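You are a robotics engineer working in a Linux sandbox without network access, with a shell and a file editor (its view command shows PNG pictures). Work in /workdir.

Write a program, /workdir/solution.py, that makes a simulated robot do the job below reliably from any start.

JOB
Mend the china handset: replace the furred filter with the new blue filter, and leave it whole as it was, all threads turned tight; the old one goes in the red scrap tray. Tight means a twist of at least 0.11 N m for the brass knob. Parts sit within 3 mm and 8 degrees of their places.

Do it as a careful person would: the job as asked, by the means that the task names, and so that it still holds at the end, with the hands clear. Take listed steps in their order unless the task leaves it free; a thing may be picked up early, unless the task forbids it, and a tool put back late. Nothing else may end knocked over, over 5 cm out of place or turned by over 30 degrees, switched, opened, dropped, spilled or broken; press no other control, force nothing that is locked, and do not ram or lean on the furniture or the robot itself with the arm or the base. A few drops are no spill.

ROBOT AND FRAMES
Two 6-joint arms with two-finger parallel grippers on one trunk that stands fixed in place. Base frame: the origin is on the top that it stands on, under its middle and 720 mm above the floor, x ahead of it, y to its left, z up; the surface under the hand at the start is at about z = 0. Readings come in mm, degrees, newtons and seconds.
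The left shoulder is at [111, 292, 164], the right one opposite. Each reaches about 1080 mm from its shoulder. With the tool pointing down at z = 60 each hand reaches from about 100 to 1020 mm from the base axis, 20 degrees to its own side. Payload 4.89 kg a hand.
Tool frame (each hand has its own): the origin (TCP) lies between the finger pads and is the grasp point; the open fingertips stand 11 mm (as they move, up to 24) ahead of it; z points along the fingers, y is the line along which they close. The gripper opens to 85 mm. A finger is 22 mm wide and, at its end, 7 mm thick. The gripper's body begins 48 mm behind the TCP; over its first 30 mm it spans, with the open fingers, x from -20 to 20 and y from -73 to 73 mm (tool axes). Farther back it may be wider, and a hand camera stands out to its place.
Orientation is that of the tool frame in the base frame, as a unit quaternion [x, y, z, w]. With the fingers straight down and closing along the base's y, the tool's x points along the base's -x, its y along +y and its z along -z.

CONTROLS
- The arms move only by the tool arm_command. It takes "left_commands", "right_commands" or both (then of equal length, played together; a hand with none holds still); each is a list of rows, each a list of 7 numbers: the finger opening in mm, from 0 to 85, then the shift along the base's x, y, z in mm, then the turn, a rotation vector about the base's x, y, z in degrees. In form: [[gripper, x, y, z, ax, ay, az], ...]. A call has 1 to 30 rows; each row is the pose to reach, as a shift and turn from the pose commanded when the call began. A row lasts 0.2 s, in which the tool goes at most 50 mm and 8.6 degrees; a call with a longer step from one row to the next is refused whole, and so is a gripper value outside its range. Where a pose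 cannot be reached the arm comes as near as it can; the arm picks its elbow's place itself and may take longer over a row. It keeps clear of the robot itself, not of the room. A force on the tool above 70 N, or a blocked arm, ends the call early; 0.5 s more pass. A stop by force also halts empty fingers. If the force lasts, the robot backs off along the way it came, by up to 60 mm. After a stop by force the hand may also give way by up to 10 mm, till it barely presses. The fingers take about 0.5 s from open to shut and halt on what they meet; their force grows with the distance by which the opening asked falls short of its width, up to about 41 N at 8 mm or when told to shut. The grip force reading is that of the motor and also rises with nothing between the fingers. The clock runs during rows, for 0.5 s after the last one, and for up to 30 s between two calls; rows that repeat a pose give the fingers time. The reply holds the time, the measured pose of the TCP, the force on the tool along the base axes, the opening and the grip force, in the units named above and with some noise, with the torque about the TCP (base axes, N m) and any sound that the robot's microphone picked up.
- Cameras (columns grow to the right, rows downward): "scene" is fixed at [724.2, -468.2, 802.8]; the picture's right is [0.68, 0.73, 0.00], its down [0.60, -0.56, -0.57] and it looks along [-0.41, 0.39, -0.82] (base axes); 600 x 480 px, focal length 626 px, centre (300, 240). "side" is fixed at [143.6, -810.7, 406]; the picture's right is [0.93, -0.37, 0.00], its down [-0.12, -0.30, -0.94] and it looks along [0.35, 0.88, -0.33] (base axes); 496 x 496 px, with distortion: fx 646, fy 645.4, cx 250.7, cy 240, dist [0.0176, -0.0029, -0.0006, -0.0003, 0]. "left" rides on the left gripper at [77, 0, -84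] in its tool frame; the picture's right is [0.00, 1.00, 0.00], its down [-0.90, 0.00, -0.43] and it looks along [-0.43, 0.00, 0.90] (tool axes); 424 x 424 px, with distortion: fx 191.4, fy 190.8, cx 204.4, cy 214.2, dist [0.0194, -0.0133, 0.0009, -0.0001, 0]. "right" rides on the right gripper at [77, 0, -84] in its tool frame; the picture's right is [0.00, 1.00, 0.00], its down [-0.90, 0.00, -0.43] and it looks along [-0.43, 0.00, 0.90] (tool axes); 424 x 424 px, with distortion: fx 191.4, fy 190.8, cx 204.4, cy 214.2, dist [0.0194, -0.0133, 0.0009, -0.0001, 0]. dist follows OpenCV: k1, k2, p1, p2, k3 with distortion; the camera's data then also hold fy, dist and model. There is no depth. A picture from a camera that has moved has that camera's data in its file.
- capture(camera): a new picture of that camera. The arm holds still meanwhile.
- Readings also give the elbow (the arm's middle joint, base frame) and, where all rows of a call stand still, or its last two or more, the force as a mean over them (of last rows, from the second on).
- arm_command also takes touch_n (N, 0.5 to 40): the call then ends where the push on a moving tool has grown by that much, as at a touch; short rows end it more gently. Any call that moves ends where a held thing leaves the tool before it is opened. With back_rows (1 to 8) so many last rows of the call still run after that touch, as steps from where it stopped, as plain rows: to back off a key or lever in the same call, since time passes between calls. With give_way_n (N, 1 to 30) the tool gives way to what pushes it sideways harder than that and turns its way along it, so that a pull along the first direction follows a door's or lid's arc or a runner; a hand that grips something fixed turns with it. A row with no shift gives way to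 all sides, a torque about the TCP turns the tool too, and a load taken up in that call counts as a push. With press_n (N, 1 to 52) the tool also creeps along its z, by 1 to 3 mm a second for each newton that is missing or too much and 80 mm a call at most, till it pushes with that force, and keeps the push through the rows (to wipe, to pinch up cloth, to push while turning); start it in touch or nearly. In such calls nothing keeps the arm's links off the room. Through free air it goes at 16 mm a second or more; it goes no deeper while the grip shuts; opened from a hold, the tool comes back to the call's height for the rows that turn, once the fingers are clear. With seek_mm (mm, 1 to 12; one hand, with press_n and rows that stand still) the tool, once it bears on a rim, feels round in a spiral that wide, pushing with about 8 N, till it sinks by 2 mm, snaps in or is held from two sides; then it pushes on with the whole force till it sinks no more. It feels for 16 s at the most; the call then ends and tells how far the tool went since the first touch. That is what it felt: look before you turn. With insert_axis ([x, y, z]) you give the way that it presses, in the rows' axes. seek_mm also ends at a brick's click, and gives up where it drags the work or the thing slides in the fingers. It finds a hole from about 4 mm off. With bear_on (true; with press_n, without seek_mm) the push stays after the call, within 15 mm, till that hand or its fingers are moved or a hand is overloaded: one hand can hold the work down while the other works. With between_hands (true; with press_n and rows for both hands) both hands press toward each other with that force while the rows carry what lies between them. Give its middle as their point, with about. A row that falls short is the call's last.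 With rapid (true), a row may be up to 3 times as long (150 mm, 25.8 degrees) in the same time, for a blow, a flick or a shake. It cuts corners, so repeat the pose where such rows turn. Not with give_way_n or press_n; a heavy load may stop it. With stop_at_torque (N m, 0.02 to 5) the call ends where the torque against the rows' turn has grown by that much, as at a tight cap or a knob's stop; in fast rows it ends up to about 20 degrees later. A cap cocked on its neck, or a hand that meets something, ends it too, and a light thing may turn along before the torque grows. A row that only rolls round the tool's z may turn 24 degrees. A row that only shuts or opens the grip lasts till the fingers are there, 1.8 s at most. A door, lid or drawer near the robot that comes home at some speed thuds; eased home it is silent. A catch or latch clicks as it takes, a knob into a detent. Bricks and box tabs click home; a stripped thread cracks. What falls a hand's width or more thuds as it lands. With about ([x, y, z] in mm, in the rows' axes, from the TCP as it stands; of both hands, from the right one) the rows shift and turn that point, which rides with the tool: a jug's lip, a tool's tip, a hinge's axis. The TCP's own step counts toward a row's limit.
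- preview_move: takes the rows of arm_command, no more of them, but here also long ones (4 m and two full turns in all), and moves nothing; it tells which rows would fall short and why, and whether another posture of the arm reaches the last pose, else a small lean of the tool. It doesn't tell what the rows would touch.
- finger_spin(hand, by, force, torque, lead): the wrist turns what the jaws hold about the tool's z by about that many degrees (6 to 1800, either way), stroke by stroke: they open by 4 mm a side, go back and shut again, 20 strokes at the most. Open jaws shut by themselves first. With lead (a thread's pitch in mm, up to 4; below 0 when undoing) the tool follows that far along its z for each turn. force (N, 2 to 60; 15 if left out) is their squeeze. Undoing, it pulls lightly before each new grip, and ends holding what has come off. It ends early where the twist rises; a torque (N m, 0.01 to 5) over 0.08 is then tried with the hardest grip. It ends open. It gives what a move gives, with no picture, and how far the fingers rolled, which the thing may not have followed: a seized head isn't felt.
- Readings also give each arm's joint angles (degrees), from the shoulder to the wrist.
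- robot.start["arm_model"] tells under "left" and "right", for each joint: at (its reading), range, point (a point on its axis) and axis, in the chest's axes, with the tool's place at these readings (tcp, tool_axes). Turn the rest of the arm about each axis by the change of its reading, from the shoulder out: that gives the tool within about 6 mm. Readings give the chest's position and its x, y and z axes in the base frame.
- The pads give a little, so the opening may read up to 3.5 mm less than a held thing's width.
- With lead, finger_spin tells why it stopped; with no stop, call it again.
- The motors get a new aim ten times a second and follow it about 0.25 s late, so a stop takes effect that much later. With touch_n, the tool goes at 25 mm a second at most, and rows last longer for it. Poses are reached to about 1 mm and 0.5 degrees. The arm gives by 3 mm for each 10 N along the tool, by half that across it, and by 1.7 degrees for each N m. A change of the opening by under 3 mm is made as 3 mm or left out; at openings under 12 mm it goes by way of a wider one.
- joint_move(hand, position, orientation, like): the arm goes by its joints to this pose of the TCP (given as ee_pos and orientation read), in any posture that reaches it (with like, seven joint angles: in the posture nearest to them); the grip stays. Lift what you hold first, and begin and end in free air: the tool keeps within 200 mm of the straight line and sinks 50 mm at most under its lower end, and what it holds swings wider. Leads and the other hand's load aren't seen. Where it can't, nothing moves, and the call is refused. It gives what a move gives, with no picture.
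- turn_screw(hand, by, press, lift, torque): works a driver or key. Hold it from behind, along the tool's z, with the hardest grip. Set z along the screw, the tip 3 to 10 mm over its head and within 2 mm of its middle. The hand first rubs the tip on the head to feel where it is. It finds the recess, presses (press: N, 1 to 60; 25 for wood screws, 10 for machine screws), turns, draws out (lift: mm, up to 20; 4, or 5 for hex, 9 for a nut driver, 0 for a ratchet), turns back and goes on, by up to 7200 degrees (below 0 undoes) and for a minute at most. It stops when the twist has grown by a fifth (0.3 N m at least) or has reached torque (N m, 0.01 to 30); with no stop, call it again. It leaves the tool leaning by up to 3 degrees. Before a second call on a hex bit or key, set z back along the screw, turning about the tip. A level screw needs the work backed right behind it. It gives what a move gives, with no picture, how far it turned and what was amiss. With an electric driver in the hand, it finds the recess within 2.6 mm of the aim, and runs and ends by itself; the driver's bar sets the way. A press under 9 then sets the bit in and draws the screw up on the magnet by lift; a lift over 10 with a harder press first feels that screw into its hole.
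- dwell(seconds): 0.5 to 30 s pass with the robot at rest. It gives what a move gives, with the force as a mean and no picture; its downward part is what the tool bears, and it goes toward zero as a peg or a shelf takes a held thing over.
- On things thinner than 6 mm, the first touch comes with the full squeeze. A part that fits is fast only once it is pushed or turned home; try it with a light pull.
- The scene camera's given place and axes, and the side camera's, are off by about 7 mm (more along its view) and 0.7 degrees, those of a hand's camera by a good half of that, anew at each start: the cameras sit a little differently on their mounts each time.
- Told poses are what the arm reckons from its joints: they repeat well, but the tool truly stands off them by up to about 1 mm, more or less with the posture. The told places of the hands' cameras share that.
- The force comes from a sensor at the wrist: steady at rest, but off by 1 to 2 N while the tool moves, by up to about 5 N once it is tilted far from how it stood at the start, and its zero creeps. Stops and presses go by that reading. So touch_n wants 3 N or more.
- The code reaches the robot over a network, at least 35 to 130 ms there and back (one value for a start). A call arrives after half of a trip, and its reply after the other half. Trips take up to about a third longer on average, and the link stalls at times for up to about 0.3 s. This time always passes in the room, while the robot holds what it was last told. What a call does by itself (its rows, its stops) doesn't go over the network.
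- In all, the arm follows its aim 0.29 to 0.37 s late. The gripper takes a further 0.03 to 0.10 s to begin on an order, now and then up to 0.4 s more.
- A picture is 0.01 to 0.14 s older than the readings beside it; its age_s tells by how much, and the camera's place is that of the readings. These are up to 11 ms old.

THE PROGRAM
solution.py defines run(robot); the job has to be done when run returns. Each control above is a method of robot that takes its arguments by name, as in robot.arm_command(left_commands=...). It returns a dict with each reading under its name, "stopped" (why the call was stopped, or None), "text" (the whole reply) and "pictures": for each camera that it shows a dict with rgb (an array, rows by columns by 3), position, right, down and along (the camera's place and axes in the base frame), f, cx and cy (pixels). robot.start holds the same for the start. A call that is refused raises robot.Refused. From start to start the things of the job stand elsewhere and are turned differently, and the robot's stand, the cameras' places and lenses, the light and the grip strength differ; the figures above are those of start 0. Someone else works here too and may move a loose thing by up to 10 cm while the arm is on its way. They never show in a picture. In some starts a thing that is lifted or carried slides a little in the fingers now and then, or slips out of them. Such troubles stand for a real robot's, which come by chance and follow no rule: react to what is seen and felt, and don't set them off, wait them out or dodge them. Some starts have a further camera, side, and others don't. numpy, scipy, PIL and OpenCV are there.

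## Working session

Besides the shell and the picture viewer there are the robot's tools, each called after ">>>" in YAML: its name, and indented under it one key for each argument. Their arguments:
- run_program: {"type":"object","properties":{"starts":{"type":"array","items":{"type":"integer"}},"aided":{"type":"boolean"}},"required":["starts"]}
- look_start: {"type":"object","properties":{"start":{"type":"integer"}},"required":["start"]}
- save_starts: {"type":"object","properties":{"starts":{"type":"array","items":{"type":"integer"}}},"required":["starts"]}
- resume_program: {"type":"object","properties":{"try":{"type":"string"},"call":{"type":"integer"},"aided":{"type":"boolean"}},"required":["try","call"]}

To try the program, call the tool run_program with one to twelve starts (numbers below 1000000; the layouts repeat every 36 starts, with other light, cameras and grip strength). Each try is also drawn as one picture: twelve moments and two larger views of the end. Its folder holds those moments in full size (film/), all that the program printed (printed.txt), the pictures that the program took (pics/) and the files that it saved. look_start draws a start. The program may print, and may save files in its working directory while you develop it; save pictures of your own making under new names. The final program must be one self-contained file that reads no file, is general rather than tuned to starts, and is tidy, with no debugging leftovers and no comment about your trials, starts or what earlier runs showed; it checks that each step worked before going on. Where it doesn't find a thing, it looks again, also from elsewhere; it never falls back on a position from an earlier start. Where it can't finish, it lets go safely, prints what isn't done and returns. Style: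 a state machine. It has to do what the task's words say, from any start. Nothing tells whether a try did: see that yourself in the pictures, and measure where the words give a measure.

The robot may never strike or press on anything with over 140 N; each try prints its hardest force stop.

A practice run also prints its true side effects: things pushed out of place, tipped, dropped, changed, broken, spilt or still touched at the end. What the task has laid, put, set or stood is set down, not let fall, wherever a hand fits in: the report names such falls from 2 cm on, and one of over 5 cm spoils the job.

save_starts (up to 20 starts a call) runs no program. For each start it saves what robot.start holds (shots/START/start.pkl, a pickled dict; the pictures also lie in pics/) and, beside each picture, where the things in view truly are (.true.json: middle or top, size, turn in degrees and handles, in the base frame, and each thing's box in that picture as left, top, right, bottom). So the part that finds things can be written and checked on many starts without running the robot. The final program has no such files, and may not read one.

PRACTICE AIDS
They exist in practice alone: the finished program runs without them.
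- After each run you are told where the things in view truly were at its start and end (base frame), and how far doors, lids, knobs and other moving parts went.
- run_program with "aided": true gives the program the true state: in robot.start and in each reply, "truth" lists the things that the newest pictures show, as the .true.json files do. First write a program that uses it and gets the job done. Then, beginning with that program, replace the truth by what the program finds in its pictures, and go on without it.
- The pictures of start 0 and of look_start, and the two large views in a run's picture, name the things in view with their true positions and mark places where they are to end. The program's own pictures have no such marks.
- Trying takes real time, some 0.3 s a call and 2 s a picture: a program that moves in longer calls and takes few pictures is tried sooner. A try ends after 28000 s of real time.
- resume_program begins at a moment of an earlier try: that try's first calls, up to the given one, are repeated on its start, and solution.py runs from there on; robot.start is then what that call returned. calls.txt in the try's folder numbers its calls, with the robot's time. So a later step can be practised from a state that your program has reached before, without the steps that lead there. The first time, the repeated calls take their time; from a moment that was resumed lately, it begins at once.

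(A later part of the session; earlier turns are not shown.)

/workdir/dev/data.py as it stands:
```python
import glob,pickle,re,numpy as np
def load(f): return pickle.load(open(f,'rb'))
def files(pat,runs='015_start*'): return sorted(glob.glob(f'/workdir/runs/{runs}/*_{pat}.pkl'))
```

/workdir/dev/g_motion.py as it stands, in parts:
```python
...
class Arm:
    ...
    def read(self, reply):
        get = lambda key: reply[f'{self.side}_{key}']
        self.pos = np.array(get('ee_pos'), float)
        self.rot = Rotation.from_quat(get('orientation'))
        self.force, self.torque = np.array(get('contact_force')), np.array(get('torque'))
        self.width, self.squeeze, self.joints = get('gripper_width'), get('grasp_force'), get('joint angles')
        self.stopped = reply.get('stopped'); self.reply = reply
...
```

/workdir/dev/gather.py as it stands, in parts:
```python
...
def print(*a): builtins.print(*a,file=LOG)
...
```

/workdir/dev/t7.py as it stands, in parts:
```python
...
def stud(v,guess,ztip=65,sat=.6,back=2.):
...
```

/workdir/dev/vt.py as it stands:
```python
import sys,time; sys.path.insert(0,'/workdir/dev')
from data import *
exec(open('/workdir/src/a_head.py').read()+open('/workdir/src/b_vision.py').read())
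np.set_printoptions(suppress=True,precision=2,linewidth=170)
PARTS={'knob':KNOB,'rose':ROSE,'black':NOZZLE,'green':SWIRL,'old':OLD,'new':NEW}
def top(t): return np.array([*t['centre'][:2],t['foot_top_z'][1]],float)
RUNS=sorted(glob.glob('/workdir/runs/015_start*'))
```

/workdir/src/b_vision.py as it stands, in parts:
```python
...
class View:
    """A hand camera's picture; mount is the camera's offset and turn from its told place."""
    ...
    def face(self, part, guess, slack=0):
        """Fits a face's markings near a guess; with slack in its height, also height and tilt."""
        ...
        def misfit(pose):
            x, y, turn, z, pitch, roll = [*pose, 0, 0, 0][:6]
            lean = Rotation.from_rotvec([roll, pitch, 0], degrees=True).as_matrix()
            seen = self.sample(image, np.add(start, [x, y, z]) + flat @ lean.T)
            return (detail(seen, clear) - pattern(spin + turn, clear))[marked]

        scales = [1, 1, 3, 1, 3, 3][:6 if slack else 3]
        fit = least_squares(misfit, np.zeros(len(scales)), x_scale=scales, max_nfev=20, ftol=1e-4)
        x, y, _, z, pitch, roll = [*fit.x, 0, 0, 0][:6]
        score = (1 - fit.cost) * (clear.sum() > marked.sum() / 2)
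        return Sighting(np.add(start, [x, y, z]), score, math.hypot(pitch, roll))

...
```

View /tmp/m.png

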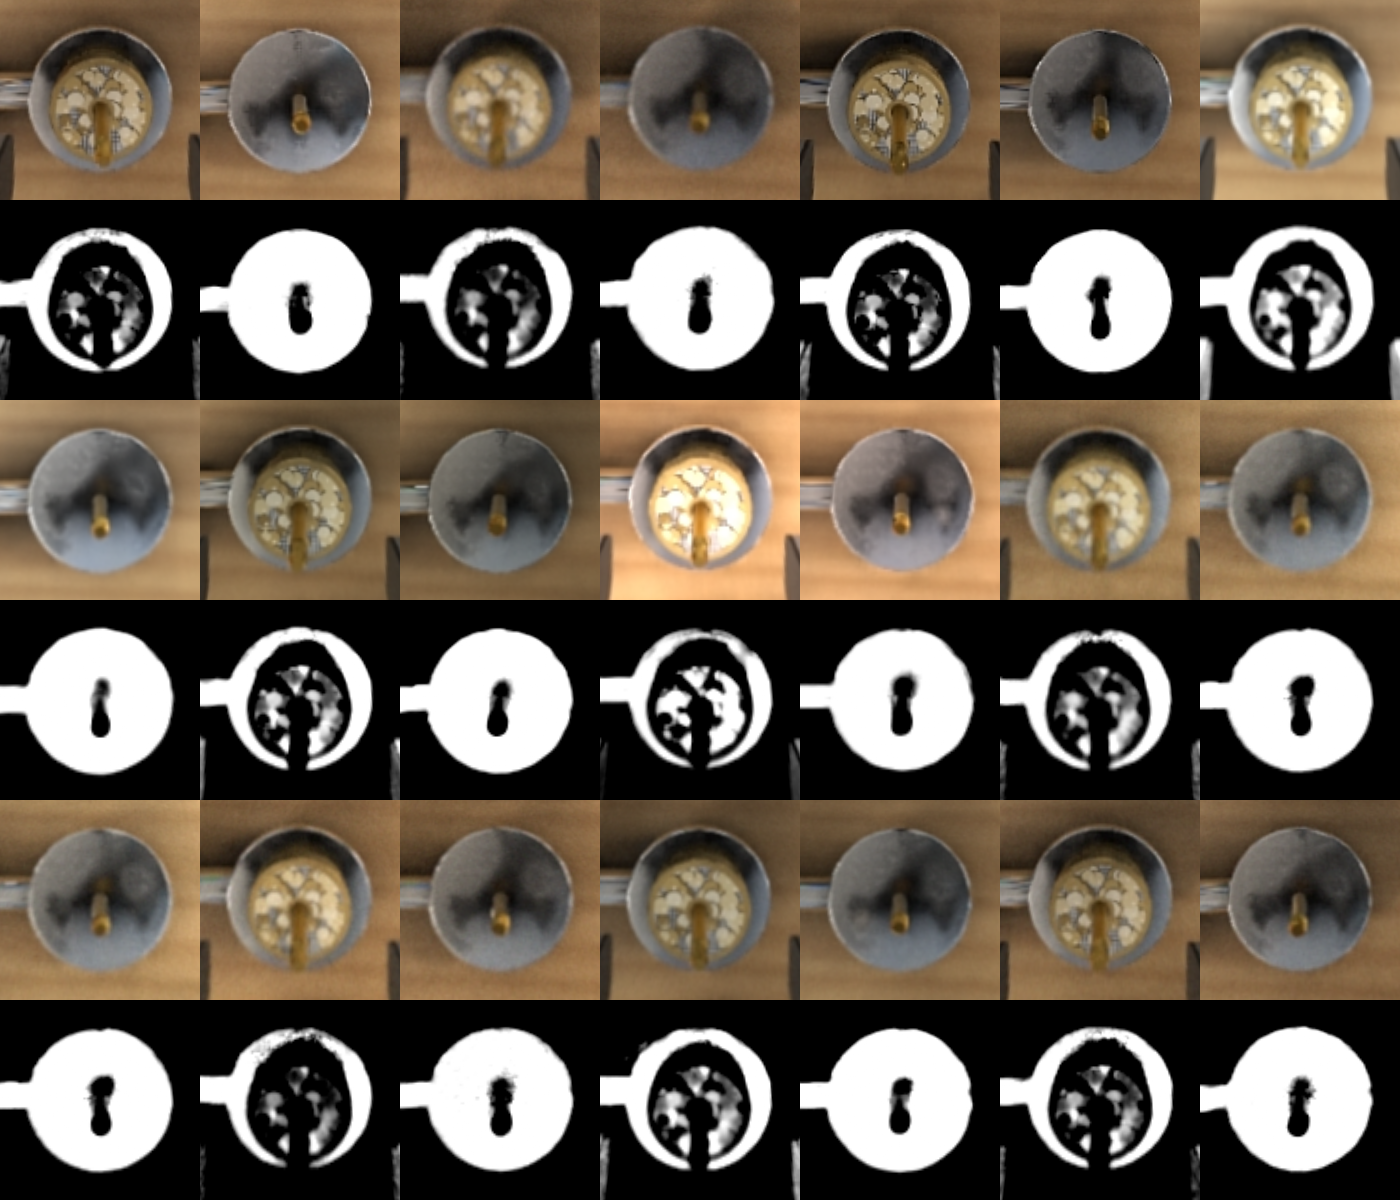

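```bash
cd /workdir && python3 - <<'E'
p='src/b_vision.py'; s=open(p).read()
s=s.replace("x, y, _, z, pitch, roll = [*fit.x, 0, 0, 0][:6]","x, y, turn, z, pitch, roll = [*fit.x, 0, 0, 0][:6]")
s=s.replace("score, math.hypot(pitch, roll))","score, math.hypot(pitch, roll), spin + turn)")
open(p,'w').write(s)
p='src/a_head.py'; s=open(p).read()
s=s.replace("    tilt: float = 0.\n","    tilt: float = 0.\n    spin: float = 0.      # turn of the markings about the upright\n")
open(p,'w').write(s)
E
cd dev && cat > t13.py <<'E'
from vt import *
import vt
from collections import defaultdict
M=pickle.load(open('/tmp/mounts.pkl','rb'))
fp=vt.face_pattern
for k,scales in(('green',(1,1.006,1.012)),('new',(1,.995,.99))):
  C=[]
  for d in RUNS:
    for f in sorted(glob.glob(d+f'/*_{k}.pkl')):
        m=re.search(r'_(look|put|on|low|aim|lift)_',f)
        if m: o=load(f); C.append((m[1],View(o['pic'],M[d]),top(o['T'][k]),o))
  for sc in scales:
    vt.face_pattern=lambda part,points,spin: fp(part,points/sc,spin)
    R=defaultdict(list)
    for tag,v,T,o in C:
        s=v.face(PARTS[k],T,4); R[tag].append([*(s.top-T),s.score,s.tilt])
    print(k,sc)
    for t,v in sorted(R.items()): v=np.array(v); print('  ',t,len(v),'mean',np.mean(v[np.abs(v[:,2])<3],0),'sd',1.48*np.median(np.abs(v-np.median(v,0)),0))
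E
python3 t13.py
```

```text
green 1
   aim 10 mean [-0.2  -0.35  0.15  0.94  1.46] sd [0.39 0.44 0.46 0.01 0.29]
   lift 20 mean [-0.3  -0.32  0.64  0.93  1.02] sd [0.33 0.44 0.3  0.01 0.17]
   look 21 mean [-0.73 -0.48  1.07  0.92  1.31] sd [0.43 0.37 0.66 0.01 0.29]
   low 10 mean [-0.19 -0.49  0.5   0.93  1.01] sd [0.75 0.29 0.3  0.01 0.06]
   on 10 mean [-0.54 -0.47  1.    0.95  1.57] sd [0.31 0.38 0.59 0.01 0.32]
   put 10 mean [-0.67 -0.52  1.15  0.96  1.24] sd [0.46 0.21 0.5  0.01 0.43]
green 1.006
   aim 10 mean [ 0.16 -0.36 -0.33  0.94  1.44] sd [0.53 0.44 0.33 0.01 0.29]
   lift 20 mean [ 0.06 -0.32  0.17  0.93  1.01] sd [0.4  0.44 0.3  0.01 0.19]
   look 21 mean [-0.24 -0.48  0.2   0.93  1.32] sd [0.41 0.33 0.58 0.01 0.28]
   low 10 mean [ 0.14 -0.49  0.06  0.93  0.98] sd [0.88 0.26 0.3  0.01 0.06]
   on 10 mean [-0.14 -0.48  0.21  0.96  1.49] sd [0.42 0.37 0.16 0.01 0.42]
   put 10 mean [-0.19 -0.53  0.29  0.96  1.25] sd [0.46 0.24 0.48 0.01 0.26]
green 1.012
   aim 10 mean [ 0.49 -0.36 -0.76  0.94  1.47] sd [0.52 0.43 0.31 0.01 0.21]
   lift 20 mean [ 0.38 -0.32 -0.25  0.93  1.02] sd [0.36 0.42 0.36 0.01 0.2 ]
   look 21 mean [ 0.13 -0.49 -0.47  0.93  1.28] sd [0.48 0.32 0.61 0.01 0.27]
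   low 10 mean [ 0.49 -0.5  -0.39  0.93  1.01] sd [0.91 0.25 0.25 0.01 0.06]
   on 10 mean [ 0.21 -0.48 -0.46  0.96  1.41] sd [0.43 0.36 0.24 0.01 0.39]
   put 10 mean [ 0.19 -0.53 -0.4   0.96  1.22] sd [0.38 0.25 0.42 0.01 0.26]
new 1
   aim 10 mean [ 0.55 -0.31 -1.06  0.96  0.77] sd [0.44 0.51 0.37 0.01 0.29]
   lift 14 mean [ 0.34 -0.31 -0.54  0.95  0.87] sd [0.54 0.34 0.93 0.01 0.63]
   look 15 mean [ 0.4  -0.38 -0.54  0.95  1.49] sd [0.29 0.34 0.59 0.01 0.68]
   low 4 mean [ 0.04 -0.06  0.03  0.96  1.02] sd [0.91 0.75 0.18 0.01 0.78]
   on 10 mean [-0.01 -0.44 -0.24  0.94  1.25] sd [0.24 0.35 0.33 0.02 0.43]
   put 4 mean [ 0.42 -0.18 -0.34  0.98  1.55] sd [0.18 0.78 0.22 0.   0.16]
new 0.995
   aim 10 mean [ 0.22 -0.3  -0.67  0.96  0.83] sd [0.43 0.53 0.43 0.01 0.43]
   lift 14 mean [ 0.05 -0.33 -0.09  0.94  0.87] sd [0.59 0.33 1.06 0.01 0.55]
   look 15 mean [ 0.03 -0.39  0.18  0.95  1.5 ] sd [0.32 0.2  0.49 0.01 0.58]
   low 4 mean [-0.24 -0.05  0.53  0.96  1.04] sd [0.87 0.74 0.17 0.01 0.79]
   on 10 mean [-0.35 -0.43  0.43  0.94  1.17] sd [0.26 0.33 0.41 0.02 0.49]
   put 4 mean [ 0.05 -0.17  0.53  0.98  1.81] sd [0.13 0.74 0.05 0.   0.4 ]
new 0.99
   aim 10 mean [-0.09 -0.29 -0.3   0.96  0.88] sd [0.48 0.56 0.42 0.01 0.45]
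   lift 14 mean [-0.23 -0.34  0.34  0.94  0.87] sd [0.57 0.27 0.99 0.01 0.48]
   look 15 mean [-0.32 -0.38  0.83  0.95  1.49] sd [0.47 0.35 0.45 0.01 0.61]
   low 4 mean [-0.5  -0.04  0.97  0.96  1.07] sd [0.88 0.73 0.21 0.01 0.67]
   on 10 mean [-0.71 -0.43  1.11  0.95  1.1 ] sd [0.33 0.33 0.34 0.02 0.55]
   put 4 mean [-0.26 -0.16  1.2   0.98  1.67] sd [0.25 0.71 0.12 0.   0.38]
```

```bash
cd /workdir && cat > src/a_head.py <<'E'
"""Replaces the furred filter of the china handset.

The left hand strips and rebuilds the stack on the handset's stud. The right
hand steadies the handle while the knob is turned, and scraps the old filter.
Lengths are in mm and angles in degrees, in the base frame.
"""
import math
from collections import Counter
from contextlib import suppress
from dataclasses import dataclass

import cv2
import numpy as np
from scipy import ndimage
from scipy.optimize import least_squares
from scipy.spatial.transform import Rotation

UP = np.array([0., 0., 1.])


@dataclass(frozen=True)
class Part:
    """A round part of the stack on the handset's stud."""
    name: str
    colour: str
    radius: float
    height: float
    seat: float           # height of its underside in the whole handset
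    grip: float = 1.2     # how far above its underside the fingertips hold it
    period: float = 0.    # the turn after which the markings on its face repeat
    jets: tuple = ()      # radii of the rings of jets on its face

    def seated(self, head):
        return at(head, self.seat + self.height)


FLANGE = Part('head of the handset', 'grey', 32.5, 0, 26)
OLD = Part('furred filter', 'speckled', 22, 9, 26)
NEW = Part('blue filter', 'blue', 22, 9, 26, period=1)
SWIRL = Part('green swirl disc', 'green', 23.5, 9, 35, period=45)
NOZZLE = Part('black nozzle disc', 'black', 25, 9, 44, period=180, jets=(11.76, 16.04, 20.22))
ROSE = Part('spray rose', 'white', 29, 31, 26, grip=10, period=180, jets=(12.71, 17.37, 21.87))
KNOB = Part('brass knob', 'brass', 10, 14.5, 57, grip=4)
MENDED = [FLANGE, NEW, SWIRL, NOZZLE, ROSE, KNOB]

STUD_RADIUS, STUD_SHOULDER = 3, 63.5    # the stud's tip is bevelled above its shoulder
THREAD_LENGTH, THREAD_PITCH = 6, 1
TIGHT_TWIST = 0.15                      # N m, with a margin over the 0.11 asked for
HANDLE_LENGTH, HANDLE_RADIUS = 165, 13.5
TRAY_HALF, TRAY_RIM, TRAY_WALL, TRAY_FLOOR = np.array([70., 60.]), 16, 3, 4
FREE_AHEAD = 160                        # the shelf and the leaflet stand farther beyond the head
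TRAVEL_HEIGHT = 105                     # the TCP's, at which the fingers clear all on the table


class Trouble(Exception):
    """A step has not worked, so the job takes stock before it goes on."""


# ---------------------------------------------------------------- geometry

def sine(angle):
    return math.sin(math.radians(angle))


def heading(angle):
    return np.array([sine(angle + 90), sine(angle), 0.])


def bearing(vector):
    return math.degrees(math.atan2(vector[1], vector[0]))


def wrap(angle, period=360):
    return (angle + period / 2) % period - period / 2


def at(point, z):
    return np.array([point[0], point[1], z], float)


def apart(a, b):
    """Distance across the table; either side may hold many points."""
    return np.linalg.norm(np.asarray(a)[..., :2] - np.asarray(b)[..., :2], axis=-1)


def from_segment(points, a, b):
    """Distance across the table from the line between a and b."""
    line = (b - a)[:2]
    share = np.clip((points[..., :2] - a[:2]) @ line / max(line @ line, 1e-9), 0, 1)
    return apart(points, a[:2] + share[..., None] * line)


def ramp(value, zero, one):
    return np.clip((value - zero) / (one - zero), 0, 1)


def grid(half, step):
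    """Level offsets [row, column] = (x, y, 0) that fill a square."""
    line = np.arange(-round(half / step), round(half / step) + 1) * step
    return np.stack(np.meshgrid(line, line, [0.], indexing='ij'), -1)[:, :, 0]


@dataclass
class Tray:
    centre: np.ndarray
    yaw: float

    def outside(self, points):
        """Signed distance from the outer face of the wall, below 0 inside."""
        corner = 8
        axes = np.array([heading(self.yaw), heading(self.yaw + 90)])[:, :2]
        over = np.abs((points[..., :2] - self.centre[:2]) @ axes.T) - TRAY_HALF + corner
        return np.linalg.norm(np.maximum(over, 0), axis=-1) + np.minimum(over.max(-1), 0) - corner


E
cat > src/b_vision.py <<'E'
# ---------------------------------------------------------------- seeing

@dataclass
class Sighting:
    top: np.ndarray       # middle of the upper face
    score: float
    tilt: float = 0.
    spin: float = 0.      # turn of the markings about the upright
    level: bool = False   # it lies flat, as high as it was expected to


def smooth(image, sigma):
    return cv2.GaussianBlur(image, (0, 0), sigma)


def face_pattern(part, points, spin):
    """The markings of a part's face at points around its middle, from 0 to 1."""
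    r = apart(points, [0, 0])
    angle = np.arctan2(points[..., 1], points[..., 0]) - math.radians(spin)

    def from_spoke(turned, count):
        return r * np.abs(wrap(turned, 2 * np.pi / count))

    if part is NEW:
        return ramp(r, 6.4, 5.7) + ramp(r, 18.35, 19.05)
    if part is SWIRL:
        sweep = 0.0556 * r
        across = from_spoke(angle + sweep, 8) / np.hypot(1, sweep)
        return 1 - ramp(across, 1.3, 0.6) * ramp(np.abs(r - 13.9), 5.85, 5.15)
    jets = sum(ramp(np.hypot(r - ring, from_spoke(angle, count)), 1.5, 0.8)
               for ring, count in zip(part.jets, (10, 16, 22)))
    return jets if part is NOZZLE else 1 - jets


class View:
    """A hand camera's picture; mount is the camera's offset and turn from its told place."""

    def __init__(self, picture, mount):
        self.picture = picture
        self.remount(mount)
        self.rgb = picture['rgb'].astype(float)
        red, green, blue = np.moveaxis(np.log(smooth(self.rgb, 0.6) + 6), -1, 0)
        warmth, greenness = red - blue, green - (red + blue) / 2
        light = (red + green + blue) / 3
        light -= np.percentile(light[:len(light) // 2], 60)
        grey = ramp(warmth, 0.4, 0.15) * ramp(greenness, 0.4, 0.2) * ramp(warmth, -0.5, -0.2)
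        speckle = ndimage.median_filter(np.abs(light - smooth(light, 2)), 5)
        tan = smooth(warmth - 2 * np.abs(greenness - 0.05), 1.5)
        mottled = ramp(speckle, 0.012, 0.035) * ramp(tan, 0.08, 0.18) * ramp(tan, 0.75, 0.55)
        self.colours = {
            'grey': grey,
            'white': grey * ramp(light, -0.9, -0.5),
            'black': grey * ramp(light, -0.5, -0.9),
            'speckled': ramp(smooth(mottled, 5), 0.55, 0.75),
            'blue': ramp(warmth, -0.05, -0.5),
            'green': ramp(greenness, 0.2, 0.45) * ramp(warmth, 0.7, 0.4),
            'red': ramp(greenness, -0.1, -0.35),
            'brass': ramp(greenness, 0.07, 0.2) * ramp(warmth, 0.45, 0.8),
        }

    def remount(self, mount):
        told = np.array([self.picture[axis] for axis in ('right', 'down', 'along')])
        self.position = np.array(self.picture['position']) + mount[:3] @ told
        self.axes = Rotation.from_rotvec(mount[3:], degrees=True).as_matrix() @ told

    def pixels(self, points):
        x, y, depth = np.moveaxis((points - self.position) @ self.axes.T, -1, 0)
        x, y = x / np.maximum(depth, 1), y / np.maximum(depth, 1)
        k1, k2, p1, p2, k3 = self.picture.get('dist', (0,) * 5)
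        r2 = np.minimum(x * x + y * y, 3)
        gain = 1 + r2 * (k1 + r2 * (k2 + r2 * k3))
        u = x * gain + 2 * p1 * x * y + p2 * (r2 + 2 * x * x)
        v = y * gain + 2 * p2 * x * y + p1 * (r2 + 2 * y * y)
        return np.array([self.picture['cy'] + v * self.picture.get('fy', self.picture['f']),
                         self.picture['cx'] + u * self.picture['f']])

    def sample(self, image, points):
        return ndimage.map_coordinates(image, self.pixels(points), order=1)

    def slide(self, point, z):
        """The point at height z on the same line of sight."""
        ray = point - self.position
        return self.position + ray * (z - self.position[2]) / ray[2]

    def blur(self, point):
        """How far the picture smears an edge at this point."""
        return 0.9 * np.linalg.norm(point - self.position) / self.picture['f']

    def peaks(self, colour, near, reach, shape, least, step):
        """Places, best first, where a colour fills a shape and not its surround."""
        points = near + grid(reach + len(shape) * step / 2, step)
        surround = ndimage.binary_dilation(shape, iterations=round(7 / step)) & ~shape
        kernel = shape / shape.sum() - surround / surround.sum()
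        score = cv2.filter2D(self.sample(self.colours[colour], points), -1, kernel)
        found = (score > least) & (score == ndimage.maximum_filter(score, round(24 / step)))
        found &= apart(points, near) <= reach
        return sorted(map(Sighting, points[found], score[found]), key=lambda s: -s.score)

    def blobs(self, part, near, reach):
        """Rough places of what has the part's colour and size, with its top as high as near."""
        r = apart(grid(part.radius + 9, 1.5), [0, 0])
        shape = (r < 6) | (np.abs(r - 20.5) < 2) if part is NEW else r < part.radius
        return self.peaks(part.colour, near, reach, shape, 0.2, 1.5)

    def face(self, part, guess):
        """Fits the place, height, spin and tilt of a face's markings near a guess."""
        step, search = 0.7, 7
        flat, wide = grid(part.radius, step), grid(part.radius + search, step)
        r = apart(flat, [0, 0])
        marked = (r < part.radius - {NEW: 1.5, ROSE: 4}.get(part, 2)) & (r > (4.5 if part is NEW else 7))
        if part is NEW:
            image = (self.rgb[..., 2] - self.rgb[..., 0]) / (smooth(self.rgb[..., 2], 5) + 10)
        else:
            image = np.log(self.rgb.mean(-1) + 20)
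        brass = ndimage.maximum_filter(self.colours['brass'], 5)

        def detail(patch, mask):
            fine = (patch - smooth(patch * mask, 3 / step) / (smooth(mask * 1., 3 / step) + 1e-6)) * mask
            return fine / (np.linalg.norm(fine) + 1e-9)

        def pattern(spin, mask):
            return detail(smooth(face_pattern(part, flat, spin), self.blur(guess) / step), mask)

        templates = {spin: np.float32(pattern(spin, marked)) for spin in range(0, part.period, 2)}
        trials = []
        for rise in range(-16, 17, 4):
            points = self.slide(guess, guess[2] + rise) + wide
            window = np.float32(detail(self.sample(image, points), self.sample(brass, points) < 0.3))
            for spin, template in templates.items():
                _, score, _, (column, row) = cv2.minMaxLoc(cv2.matchTemplate(window, template, cv2.TM_CCORR))
                trials.append((score, spin, *(points[row, column] - flat[0, 0])))
        _, spin, *start = max(trials)
        clear = marked & (self.sample(brass, start + flat) < 0.3)

        def misfit(pose):
            lean = Rotation.from_rotvec([*pose[4:], 0], degrees=True).as_matrix()
            seen = self.sample(image, start + pose[:3] + flat @ lean.T)
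            return (detail(seen, clear) - pattern(spin + pose[3], clear))[marked]

        fit = least_squares(misfit, np.zeros(6), x_scale=[1, 1, 1, 3, 3, 3], max_nfev=20, ftol=1e-4)
        score = (1 - fit.cost) * (clear.sum() > marked.sum() / 2)
        return Sighting(start + fit.x[:3], score, math.hypot(*fit.x[4:]), spin + fit.x[3])

    def outline(self, colour, points, outside, start):
        """Moves a shape, given by its signed distance, onto a patch of colour."""
        seen = self.sample(self.colours[colour], points)
        blur = self.blur(points.mean(0))

        def misfit(pose):
            return seen - 0.5 + 0.5 * np.tanh(outside(pose) / blur)

        pose = least_squares(misfit, start, max_nfev=20, ftol=1e-4).x
        filled = outside(pose) < 0
        return pose, seen[filled].mean() - seen[~filled].mean() if filled.any() else 0.

    def cylinder(self, colour, guess, radius, length):
        """Fits the outline of an upright cylinder near a guess of its top."""
        foot = self.slide(guess - length * UP, guess[2]) - guess
        points = guess + grid(radius + length + 6, 0.5)
        points = points[np.abs(from_segment(points, guess, guess + foot) - radius) < 6]

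        def outside(shift):
            top = guess + at(shift, 0)
            return from_segment(points, top, top + foot) - radius

        shift, score = self.outline(colour, points, outside, [0., 0.])
        return Sighting(guess + at(shift, 0), score)

    def measure(self, part, guess):
        """A part's sighting near a guess of its top, or None."""
        if part.period:
            seen = self.face(part, guess)
        else:
            seen = self.cylinder(part.colour, guess, part.radius, part.height)
            seen = self.cylinder(part.colour, seen.top, part.radius, part.height)
        return seen if seen.score > 0.5 else None

    def find(self, part, near, reach):
        """The sighting of a part at rest within reach of where its top should be, or None."""
        for blob in self.blobs(part, near, reach)[:3]:
            seen = self.measure(part, blob.top)
            if seen:
                seen.level = abs(seen.top[2] - near[2]) < 3 and seen.tilt < 6
                if seen.level:
                    seen.top = self.slide(seen.top, near[2])
                return seen
        return None

    def tray(self, colour, near, reach):
        near, flat = at(near, TRAY_RIM), grid(102, 3)
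        found = [(peak.score, [*peak.top[:2], yaw]) for yaw in range(0, 180, 6) for peak in
                 self.peaks(colour, near, reach, Tray(np.zeros(2), yaw).outside(flat) < 0, 0.4, 3)]
        if not found:
            return None
        start = max(found)[1]
        points = at(start, TRAY_RIM) + grid(102, 1)
        points = points[np.abs(Tray(np.array(start), start[2]).outside(points)) < 8]
        pose, score = self.outline(colour, points, lambda p: Tray(p, p[2]).outside(points), start)
        return Tray(at(pose, TRAY_FLOOR), pose[2]) if score > 0.4 else None

    def handle(self, head):
        """Bearing of the china handle from the head, or None."""
        angles = np.arange(-180, 180, 0.25)
        along = np.array([heading(angle) for angle in angles])
        across = np.cross(UP, along)
        lines = at(head, HANDLE_RADIUS) + np.linspace(85, 145, 13)[:, None, None] * along

        def white(*offsets):
            return np.mean([self.sample(self.colours['white'], lines + offset * across)
                            for offset in offsets], (0, 1))

        score = white(*range(-12, 13, 3)) - np.maximum(white(16, 19, 22), white(-16, -19, -22))
        score = ndimage.gaussian_filter1d(score, 4, mode='wrap')
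        return angles[score.argmax()] if score.max() > 0.3 else None


def fit_mount(views, tops, height):
    """The camera's offset and turn that bring its sightings of one point together."""
    seen = [view.axes @ (top - view.position) for view, top in zip(views, tops)]

    def misfit(guess):
        errors = [guess[:3] / 5, guess[3:6] / 0.4]
        for view, ray in zip(views, seen):
            view.remount(guess[:6])
            due = view.axes @ (at(guess[6:], height) - view.position)
            errors += [(due[:2] - ray[:2] * due[2] / ray[2]) / 0.2, [(due[2] - ray[2]) / (ray[2] / 200) ** 3]]
        return np.concatenate(errors)

    fit = least_squares(misfit, [0.] * 6 + list(tops[0][:2]))
    if np.abs(fit.fun[6:]).max() > 4:
        raise Trouble('the views of the rose do not agree')
    return fit.x[:6], at(fit.x[6:], 0)


E
cd dev && cat > t14.py <<'E'
from vt import *
from collections import defaultdict
M=pickle.load(open('/tmp/mounts.pkl','rb')); R=defaultdict(list); rng=np.random.default_rng(0)
BELOW={'new':FLANGE,'green':NEW,'black':SWIRL,'rose':NOZZLE,'knob':ROSE}
def rec(k,s,T,yaw=0,P=None):
    if s is None: print('MISS',k,f[-30:]); return
    R[k].append([*(s.top-T),s.score,s.tilt,s.level,wrap(s.spin-yaw,P.period) if P and P.period>1 else 0])
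t0=time.time();n=0
for d in RUNS:
    for f in sorted(glob.glob(d+'/*.pkl')):
        m=re.search(r'_(look|put|on|aim)_(rose|black|green|new|knob|old)\.pkl',f)
        if not m: continue
        o=load(f); k=m[2]; P=PARTS[k]
        if k=='old' and (m[1]=='look' or int(f.split('/')[-1][:3])>70): continue
        v=View(o['pic'],M[d]); T=top(o['T'][k]); T[2]=o['T'][k]['centre'][2]+P.height/2 if m[1]=='aim' else min((P.height,P.height+4,P.seat+P.height),key=lambda z:abs(z-T[2])); T[1]-=.45
        n+=1
        if m[1]=='aim':
            rec('held '+k,v.measure(P,T+at(rng.normal(0,1.5,2),0)),T,o['T'][k]['yaw'],P)
            b=o['T']['body']; H=at(np.array(b['centre'])-72*heading(b['yaw']),0)+[0,-.45,0]
            B=BELOW[k]; s=v.find(B,B.seated(H),15); rec('below '+k,s,B.seated(H))
            if s: st=v.cylinder('brass',at(s.top,STUD_SHOULDER),3,6); rec('stud-below '+k,st,at(s.top,STUD_SHOULDER))
            hb=v.handle(H); R['handle '+k].append([hb-b['yaw'] if hb is not None else 99])
        else:
            rec(m[1]+' '+k+str(int(T[2]>33)),v.find(P,T+at(rng.normal(0,3,2),0),15),T,o['T'][k]['yaw'],P)
print((time.time()-t0)/n)
for k,v in sorted(R.items()): v=np.array(v,float); print(f'{k:17s}',len(v),'mean',v.mean(0),'sd',v.std(0),'min',v.min(0)[3:4],'max',v.max(0)[4:5])
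E
python3 t14.py
```

```text
MISS look knob1 /015_start14/008_look_knob.pkl
MISS put old0 ns/015_start14/037_put_old.pkl
MISS look knob1 /015_start40/008_look_knob.pkl
MISS look knob1 /015_start47/008_look_knob.pkl
MISS put old0 ns/015_start47/037_put_old.pkl
MISS look knob1 /015_start55/008_look_knob.pkl
MISS look green0 015_start58/053_look_green.pkl
0.5958954951575188
below black       10 mean [ 0.44 -0.12  0.    0.95  2.86  1.    0.  ] sd [0.5  0.56 0.   0.01 0.35 0.   0.  ] min [0.94] max [3.46]
below green       10 mean [ 0.23 -0.13  0.    0.98  1.01  1.    0.  ] sd [0.28 0.6  0.   0.01 0.54 0.   0.  ] min [0.96] max [2.06]
below knob        10 mean [-0.04 -0.28  0.    0.96  0.22  1.    0.  ] sd [0.72 0.31 0.   0.02 0.16 0.   0.  ] min [0.93] max [0.57]
below new         10 mean [ 0.08 -0.34  0.    0.85  0.    1.    0.  ] sd [0.31 0.32 0.   0.02 0.   0.   0.  ] min [0.78] max [0.]
below rose        10 mean [0.33 0.07 0.   0.9  0.46 1.   0.  ] sd [0.73 0.53 0.   0.03 0.41 0.   0.  ] min [0.85] max [1.18]
handle black      10 mean [-0.25] sd [0.45] min [] max []
handle green      10 mean [-0.23] sd [0.36] min [] max []
handle knob       10 mean [0.07] sd [0.51] min [] max []
handle new        10 mean [-0.1] sd [0.34] min [] max []
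handle rose       10 mean [-0.3] sd [0.55] min [] max []
held black        10 mean [ 0.08  0.01 -0.06  0.97  0.17  0.   -0.14] sd [0.54 0.25 0.38 0.02 0.07 0.   0.26] min [0.93] max [0.33]
held green        10 mean [0.24 0.09 0.06 0.94 1.43 0.   3.06] sd [0.59 0.37 0.36 0.01 1.25 0.   0.33] min [0.9] max [5.15]
held knob         10 mean [0.84 0.03 0.   0.61 0.   0.   0.  ] sd [0.44 0.38 0.   0.02 0.   0.   0.  ] min [0.57] max [0.]
held new          10 mean [ 0.2   0.15 -0.44  0.96  0.84  0.    0.  ] sd [0.35 0.46 0.72 0.01 0.38 0.   0.  ] min [0.94] max [1.42]
held rose         10 mean [ 0.1   0.11  0.09  0.95  0.2   0.   -0.13] sd [0.37 0.32 0.26 0.01 0.16 0.   0.21] min [0.94] max [0.6]
look black0       10 mean [ 0.01 -0.03  0.    0.97  0.12  1.   -0.08] sd [0.57 0.46 0.   0.01 0.07 0.   0.31] min [0.94] max [0.26]
look black1       10 mean [ 0.04  0.05  0.    0.97  0.15  1.   -0.17] sd [0.66 0.41 0.   0.02 0.1  0.   0.23] min [0.94] max [0.4]
look green0       10 mean [ 0.   -0.02  0.    0.96  1.13  1.    2.87] sd [0.62 0.23 0.   0.01 0.13 0.   0.29] min [0.93] max [1.35]
look green1       10 mean [0.08 0.07 0.   0.96 1.44 1.   3.2 ] sd [0.63 0.3  0.   0.01 0.18 0.   0.33] min [0.94] max [1.82]
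look knob0        10 mean [ 0.19 -0.15  0.    0.73  0.    1.    0.  ] sd [0.43 0.23 0.   0.04 0.   0.   0.  ] min [0.65] max [0.]
look knob1        6 mean [-0.89  0.    0.    0.53  0.    1.    0.  ] sd [0.7  0.24 0.   0.02 0.   0.   0.  ] min [0.51] max [0.]
look new0         15 mean [0.09 0.08 0.   0.95 1.47 1.   0.  ] sd [0.59 0.39 0.   0.07 0.5  0.   0.  ] min [0.67] max [2.44]
look rose0        11 mean [-0.05 -0.07  0.    0.93  0.24  1.   -0.06] sd [0.45 0.36 0.   0.09 0.13 0.   0.13] min [0.63] max [0.59]
look rose1        10 mean [ 0.12  0.14  0.    0.95  0.13  1.   -0.17] sd [0.64 0.32 0.   0.02 0.08 0.   0.23] min [0.91] max [0.26]
on black1         10 mean [ 0.16 -0.01  0.    0.97  0.18  1.   -0.13] sd [0.65 0.26 0.   0.02 0.11 0.   0.23] min [0.94] max [0.39]
on green1         10 mean [-0.03 -0.03  0.    0.96  1.49  1.    3.09] sd [0.43 0.33 0.   0.01 0.37 0.   0.15] min [0.93] max [2.07]
on new1           10 mean [-0.15 -0.01  0.    0.94  1.14  1.    0.  ] sd [0.34 0.28 0.   0.02 0.59 0.   0.  ] min [0.91] max [1.84]
on rose1          10 mean [-0.01 -0.05  0.    0.95  0.21  1.   -0.15] sd [0.68 0.33 0.   0.02 0.11 0.   0.16] min [0.92] max [0.45]
put black0        10 mean [-0.06 -0.05  0.    0.97  0.16  1.   -0.09] sd [0.5  0.49 0.   0.02 0.08 0.   0.3 ] min [0.94] max [0.26]
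put green0        10 mean [-0.02 -0.08  0.    0.96  1.28  1.    3.06] sd [0.57 0.24 0.   0.01 0.29 0.   0.36] min [0.93] max [1.85]
put knob0         10 mean [ 0.25 -0.23  0.    0.73  0.    1.    0.  ] sd [0.49 0.41 0.   0.03 0.   0.   0.  ] min [0.66] max [0.]
put new0          4 mean [0.25 0.28 0.   0.98 1.8  1.   0.  ] sd [0.8  0.64 0.   0.01 0.43 0.   0.  ] min [0.97] max [2.32]
put old0          8 mean [-0.35  0.93  0.    0.61  0.    1.    0.  ] sd [0.99 0.69 0.   0.05 0.   0.   0.  ] min [0.53] max [0.]
put rose0         10 mean [-0.02  0.04  0.    0.96  0.16  1.   -0.08] sd [0.42 0.42 0.   0.02 0.07 0.   0.14] min [0.92] max [0.26]
stud-below black  10 mean [-0.44  0.08  0.    0.87  0.    0.    0.  ] sd [0.45 0.36 0.   0.02 0.   0.   0.  ] min [0.82] max [0.]
stud-below green  10 mean [-0.1   0.03  0.    0.54  0.    0.    0.  ] sd [0.48 0.28 0.   0.08 0.   0.   0.  ] min [0.42] max [0.]
stud-below knob   10 mean [-0.91  0.11  0.    0.85  0.    0.    0.  ] sd [0.27 0.16 0.   0.04 0.   0.   0.  ] min [0.79] max [0.]
stud-below new    10 mean [-0.2   0.28  0.    0.73  0.    0.    0.  ] sd [0.17 0.16 0.   0.06 0.   0.   0.  ] min [0.65] max [0.]
stud-below rose   10 mean [-0.95  0.07  0.    0.83  0.    0.    0.  ] sd [0.29 0.15 0.   0.06 0.   0.   0.  ] min [0.71] max [0.]
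```

```bash
cd /workdir/dev && cat > t11.py <<'E'
from vt import *
from PIL import Image
M=pickle.load(open('/tmp/mounts.pkl','rb')); a=[]
for d in RUNS[:10:2]:
    row=[]
    for tag,n in(('look_knob',0),('look_knob',-1),('aim_knob',-1)):
        o=load(sorted(glob.glob(d+f'/*_{tag}.pkl'))[n])
        v=View(o['pic'],M[d]); T=top(o['T']['knob']); T[2]=o['T']['knob']['centre'][2]+7.3
        G=T+[-4,0,0]+grid(25,.25)[:200,:200]
        im=np.dstack([v.sample(v.rgb[...,c],G) for c in range(3)]).astype(np.uint8); m=np.dstack([v.sample(v.colours['brass'],G)*255]*3).astype(np.uint8)
        foot=v.slide(T-14.5*UP,T[2]); e=np.abs(from_segment(G,T,foot)-10)<.13; m[e]=[255,0,0]
        row+=[im,m]
    a.append(np.hstack(row))
Image.fromarray(np.vstack(a)).save('/tmp/m.png')
E
python3 t11.py
```

```text
(no output)
```

View /tmp/m.png

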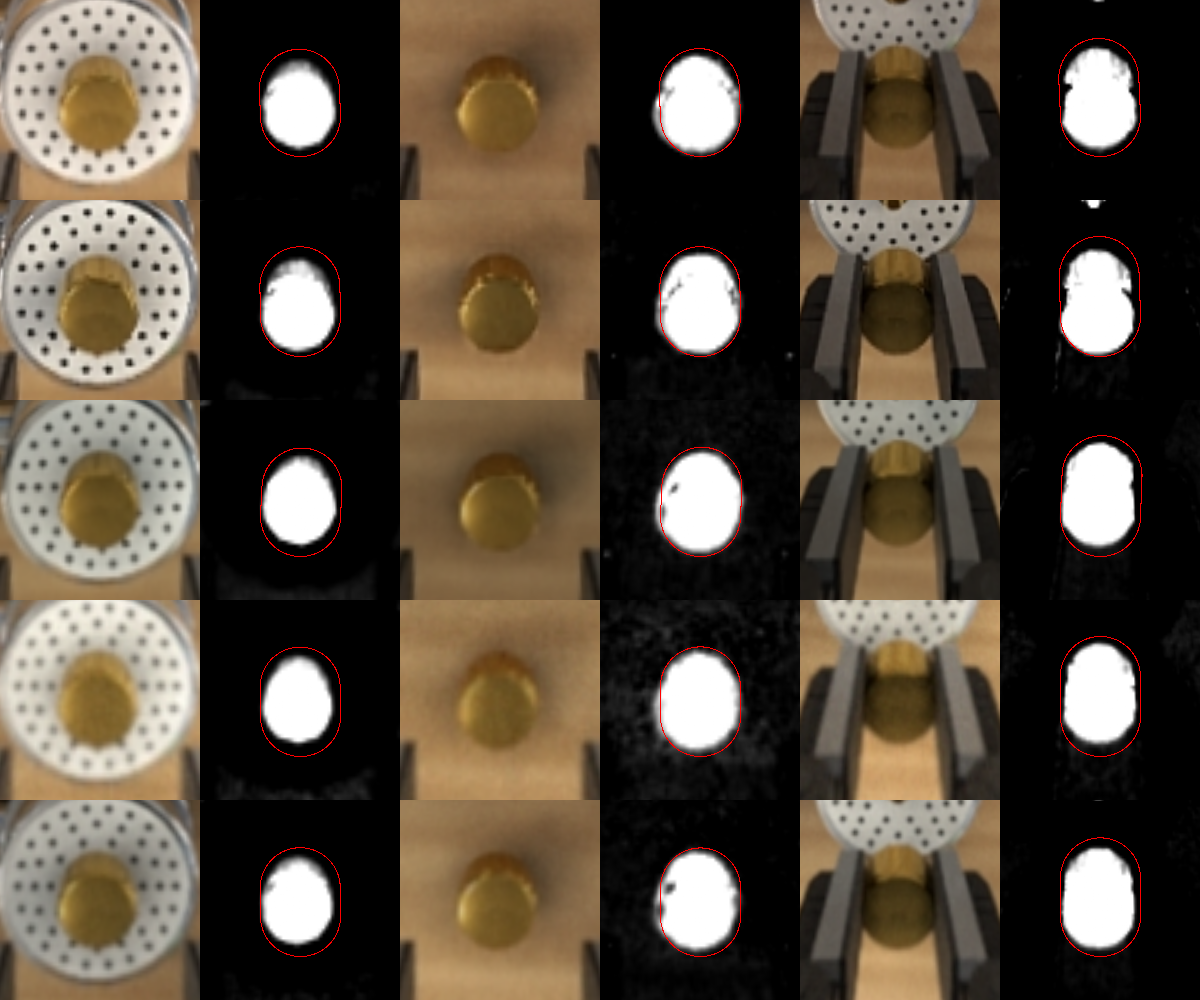

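```bash
cd /workdir && python3 - <<'E'
p='src/b_vision.py'; s=open(p).read()
old=s[s.index('        def outside(shift):'):s.index('    def measure(self')]
new='''        def outside(change):
            top = guess + at(change, 0)
            return from_segment(points, top, top + foot) - radius - change[2]

        change, score = self.outline(colour, points, outside, [0., 0., 0.])
        return Sighting(guess + at(change, 0), score * (abs(change[2]) < 1.5 + 0.15 * radius))

'''
s=s.replace(old,new)
open(p,'w').write(s)
E
cd dev && sed -i 's/(rose|black|green|new|knob|old)/(rose|black|green|new|knob|old)/' t14.py && python3 t14.py | grep -E "MISS|knob|old|stud|below new"
```

```text
MISS look green0 015_start58/053_look_green.pkl
below knob        10 mean [-0.04 -0.28  0.    0.96  0.22  1.    0.  ] sd [0.72 0.31 0.   0.02 0.16 0.   0.  ] min [0.93] max [0.57]
below new         10 mean [ 0.08 -0.32  0.    0.86  0.    1.    0.  ] sd [0.31 0.36 0.   0.01 0.   0.   0.  ] min [0.84] max [0.]
handle knob       10 mean [0.07] sd [0.51] min [] max []
held knob         10 mean [0.26 0.1  0.   0.88 0.   0.   0.  ] sd [0.64 0.32 0.   0.01 0.   0.   0.  ] min [0.86] max [0.]
look knob0        10 mean [ 0.04 -0.01  0.    0.83  0.    1.    0.  ] sd [0.42 0.23 0.   0.02 0.   0.   0.  ] min [0.79] max [0.]
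look knob1        10 mean [ 0.17 -0.03  0.    0.83  0.    1.    0.  ] sd [0.49 0.21 0.   0.01 0.   0.   0.  ] min [0.81] max [0.]
put knob0         10 mean [ 0.08 -0.13  0.    0.84  0.    1.    0.  ] sd [0.49 0.4  0.   0.02 0.   0.   0.  ] min [0.79] max [0.]
put old0          10 mean [-0.63  0.75  0.    0.71  0.    1.    0.  ] sd [1.06 0.54 0.   0.05 0.   0.   0.  ] min [0.62] max [0.]
stud-below black  10 mean [-0.46  0.09  0.    0.86  0.    0.    0.  ] sd [0.44 0.36 0.   0.01 0.   0.   0.  ] min [0.84] max [0.]
stud-below green  10 mean [-0.04  0.03  0.    0.88  0.    0.    0.  ] sd [0.48 0.3  0.   0.02 0.   0.   0.  ] min [0.85] max [0.]
stud-below knob   10 mean [-0.91  0.15  0.    0.84  0.    0.    0.  ] sd [0.26 0.15 0.   0.03 0.   0.   0.  ] min [0.77] max [0.]
stud-below new    10 mean [-0.15  0.22  0.    0.85  0.    0.    0.  ] sd [0.17 0.15 0.   0.01 0.   0.   0.  ] min [0.83] max [0.]
stud-below rose   10 mean [-0.89  0.09  0.    0.82  0.    0.    0.  ] sd [0.34 0.16 0.   0.03 0.   0.   0.  ] min [0.76] max [0.]
```

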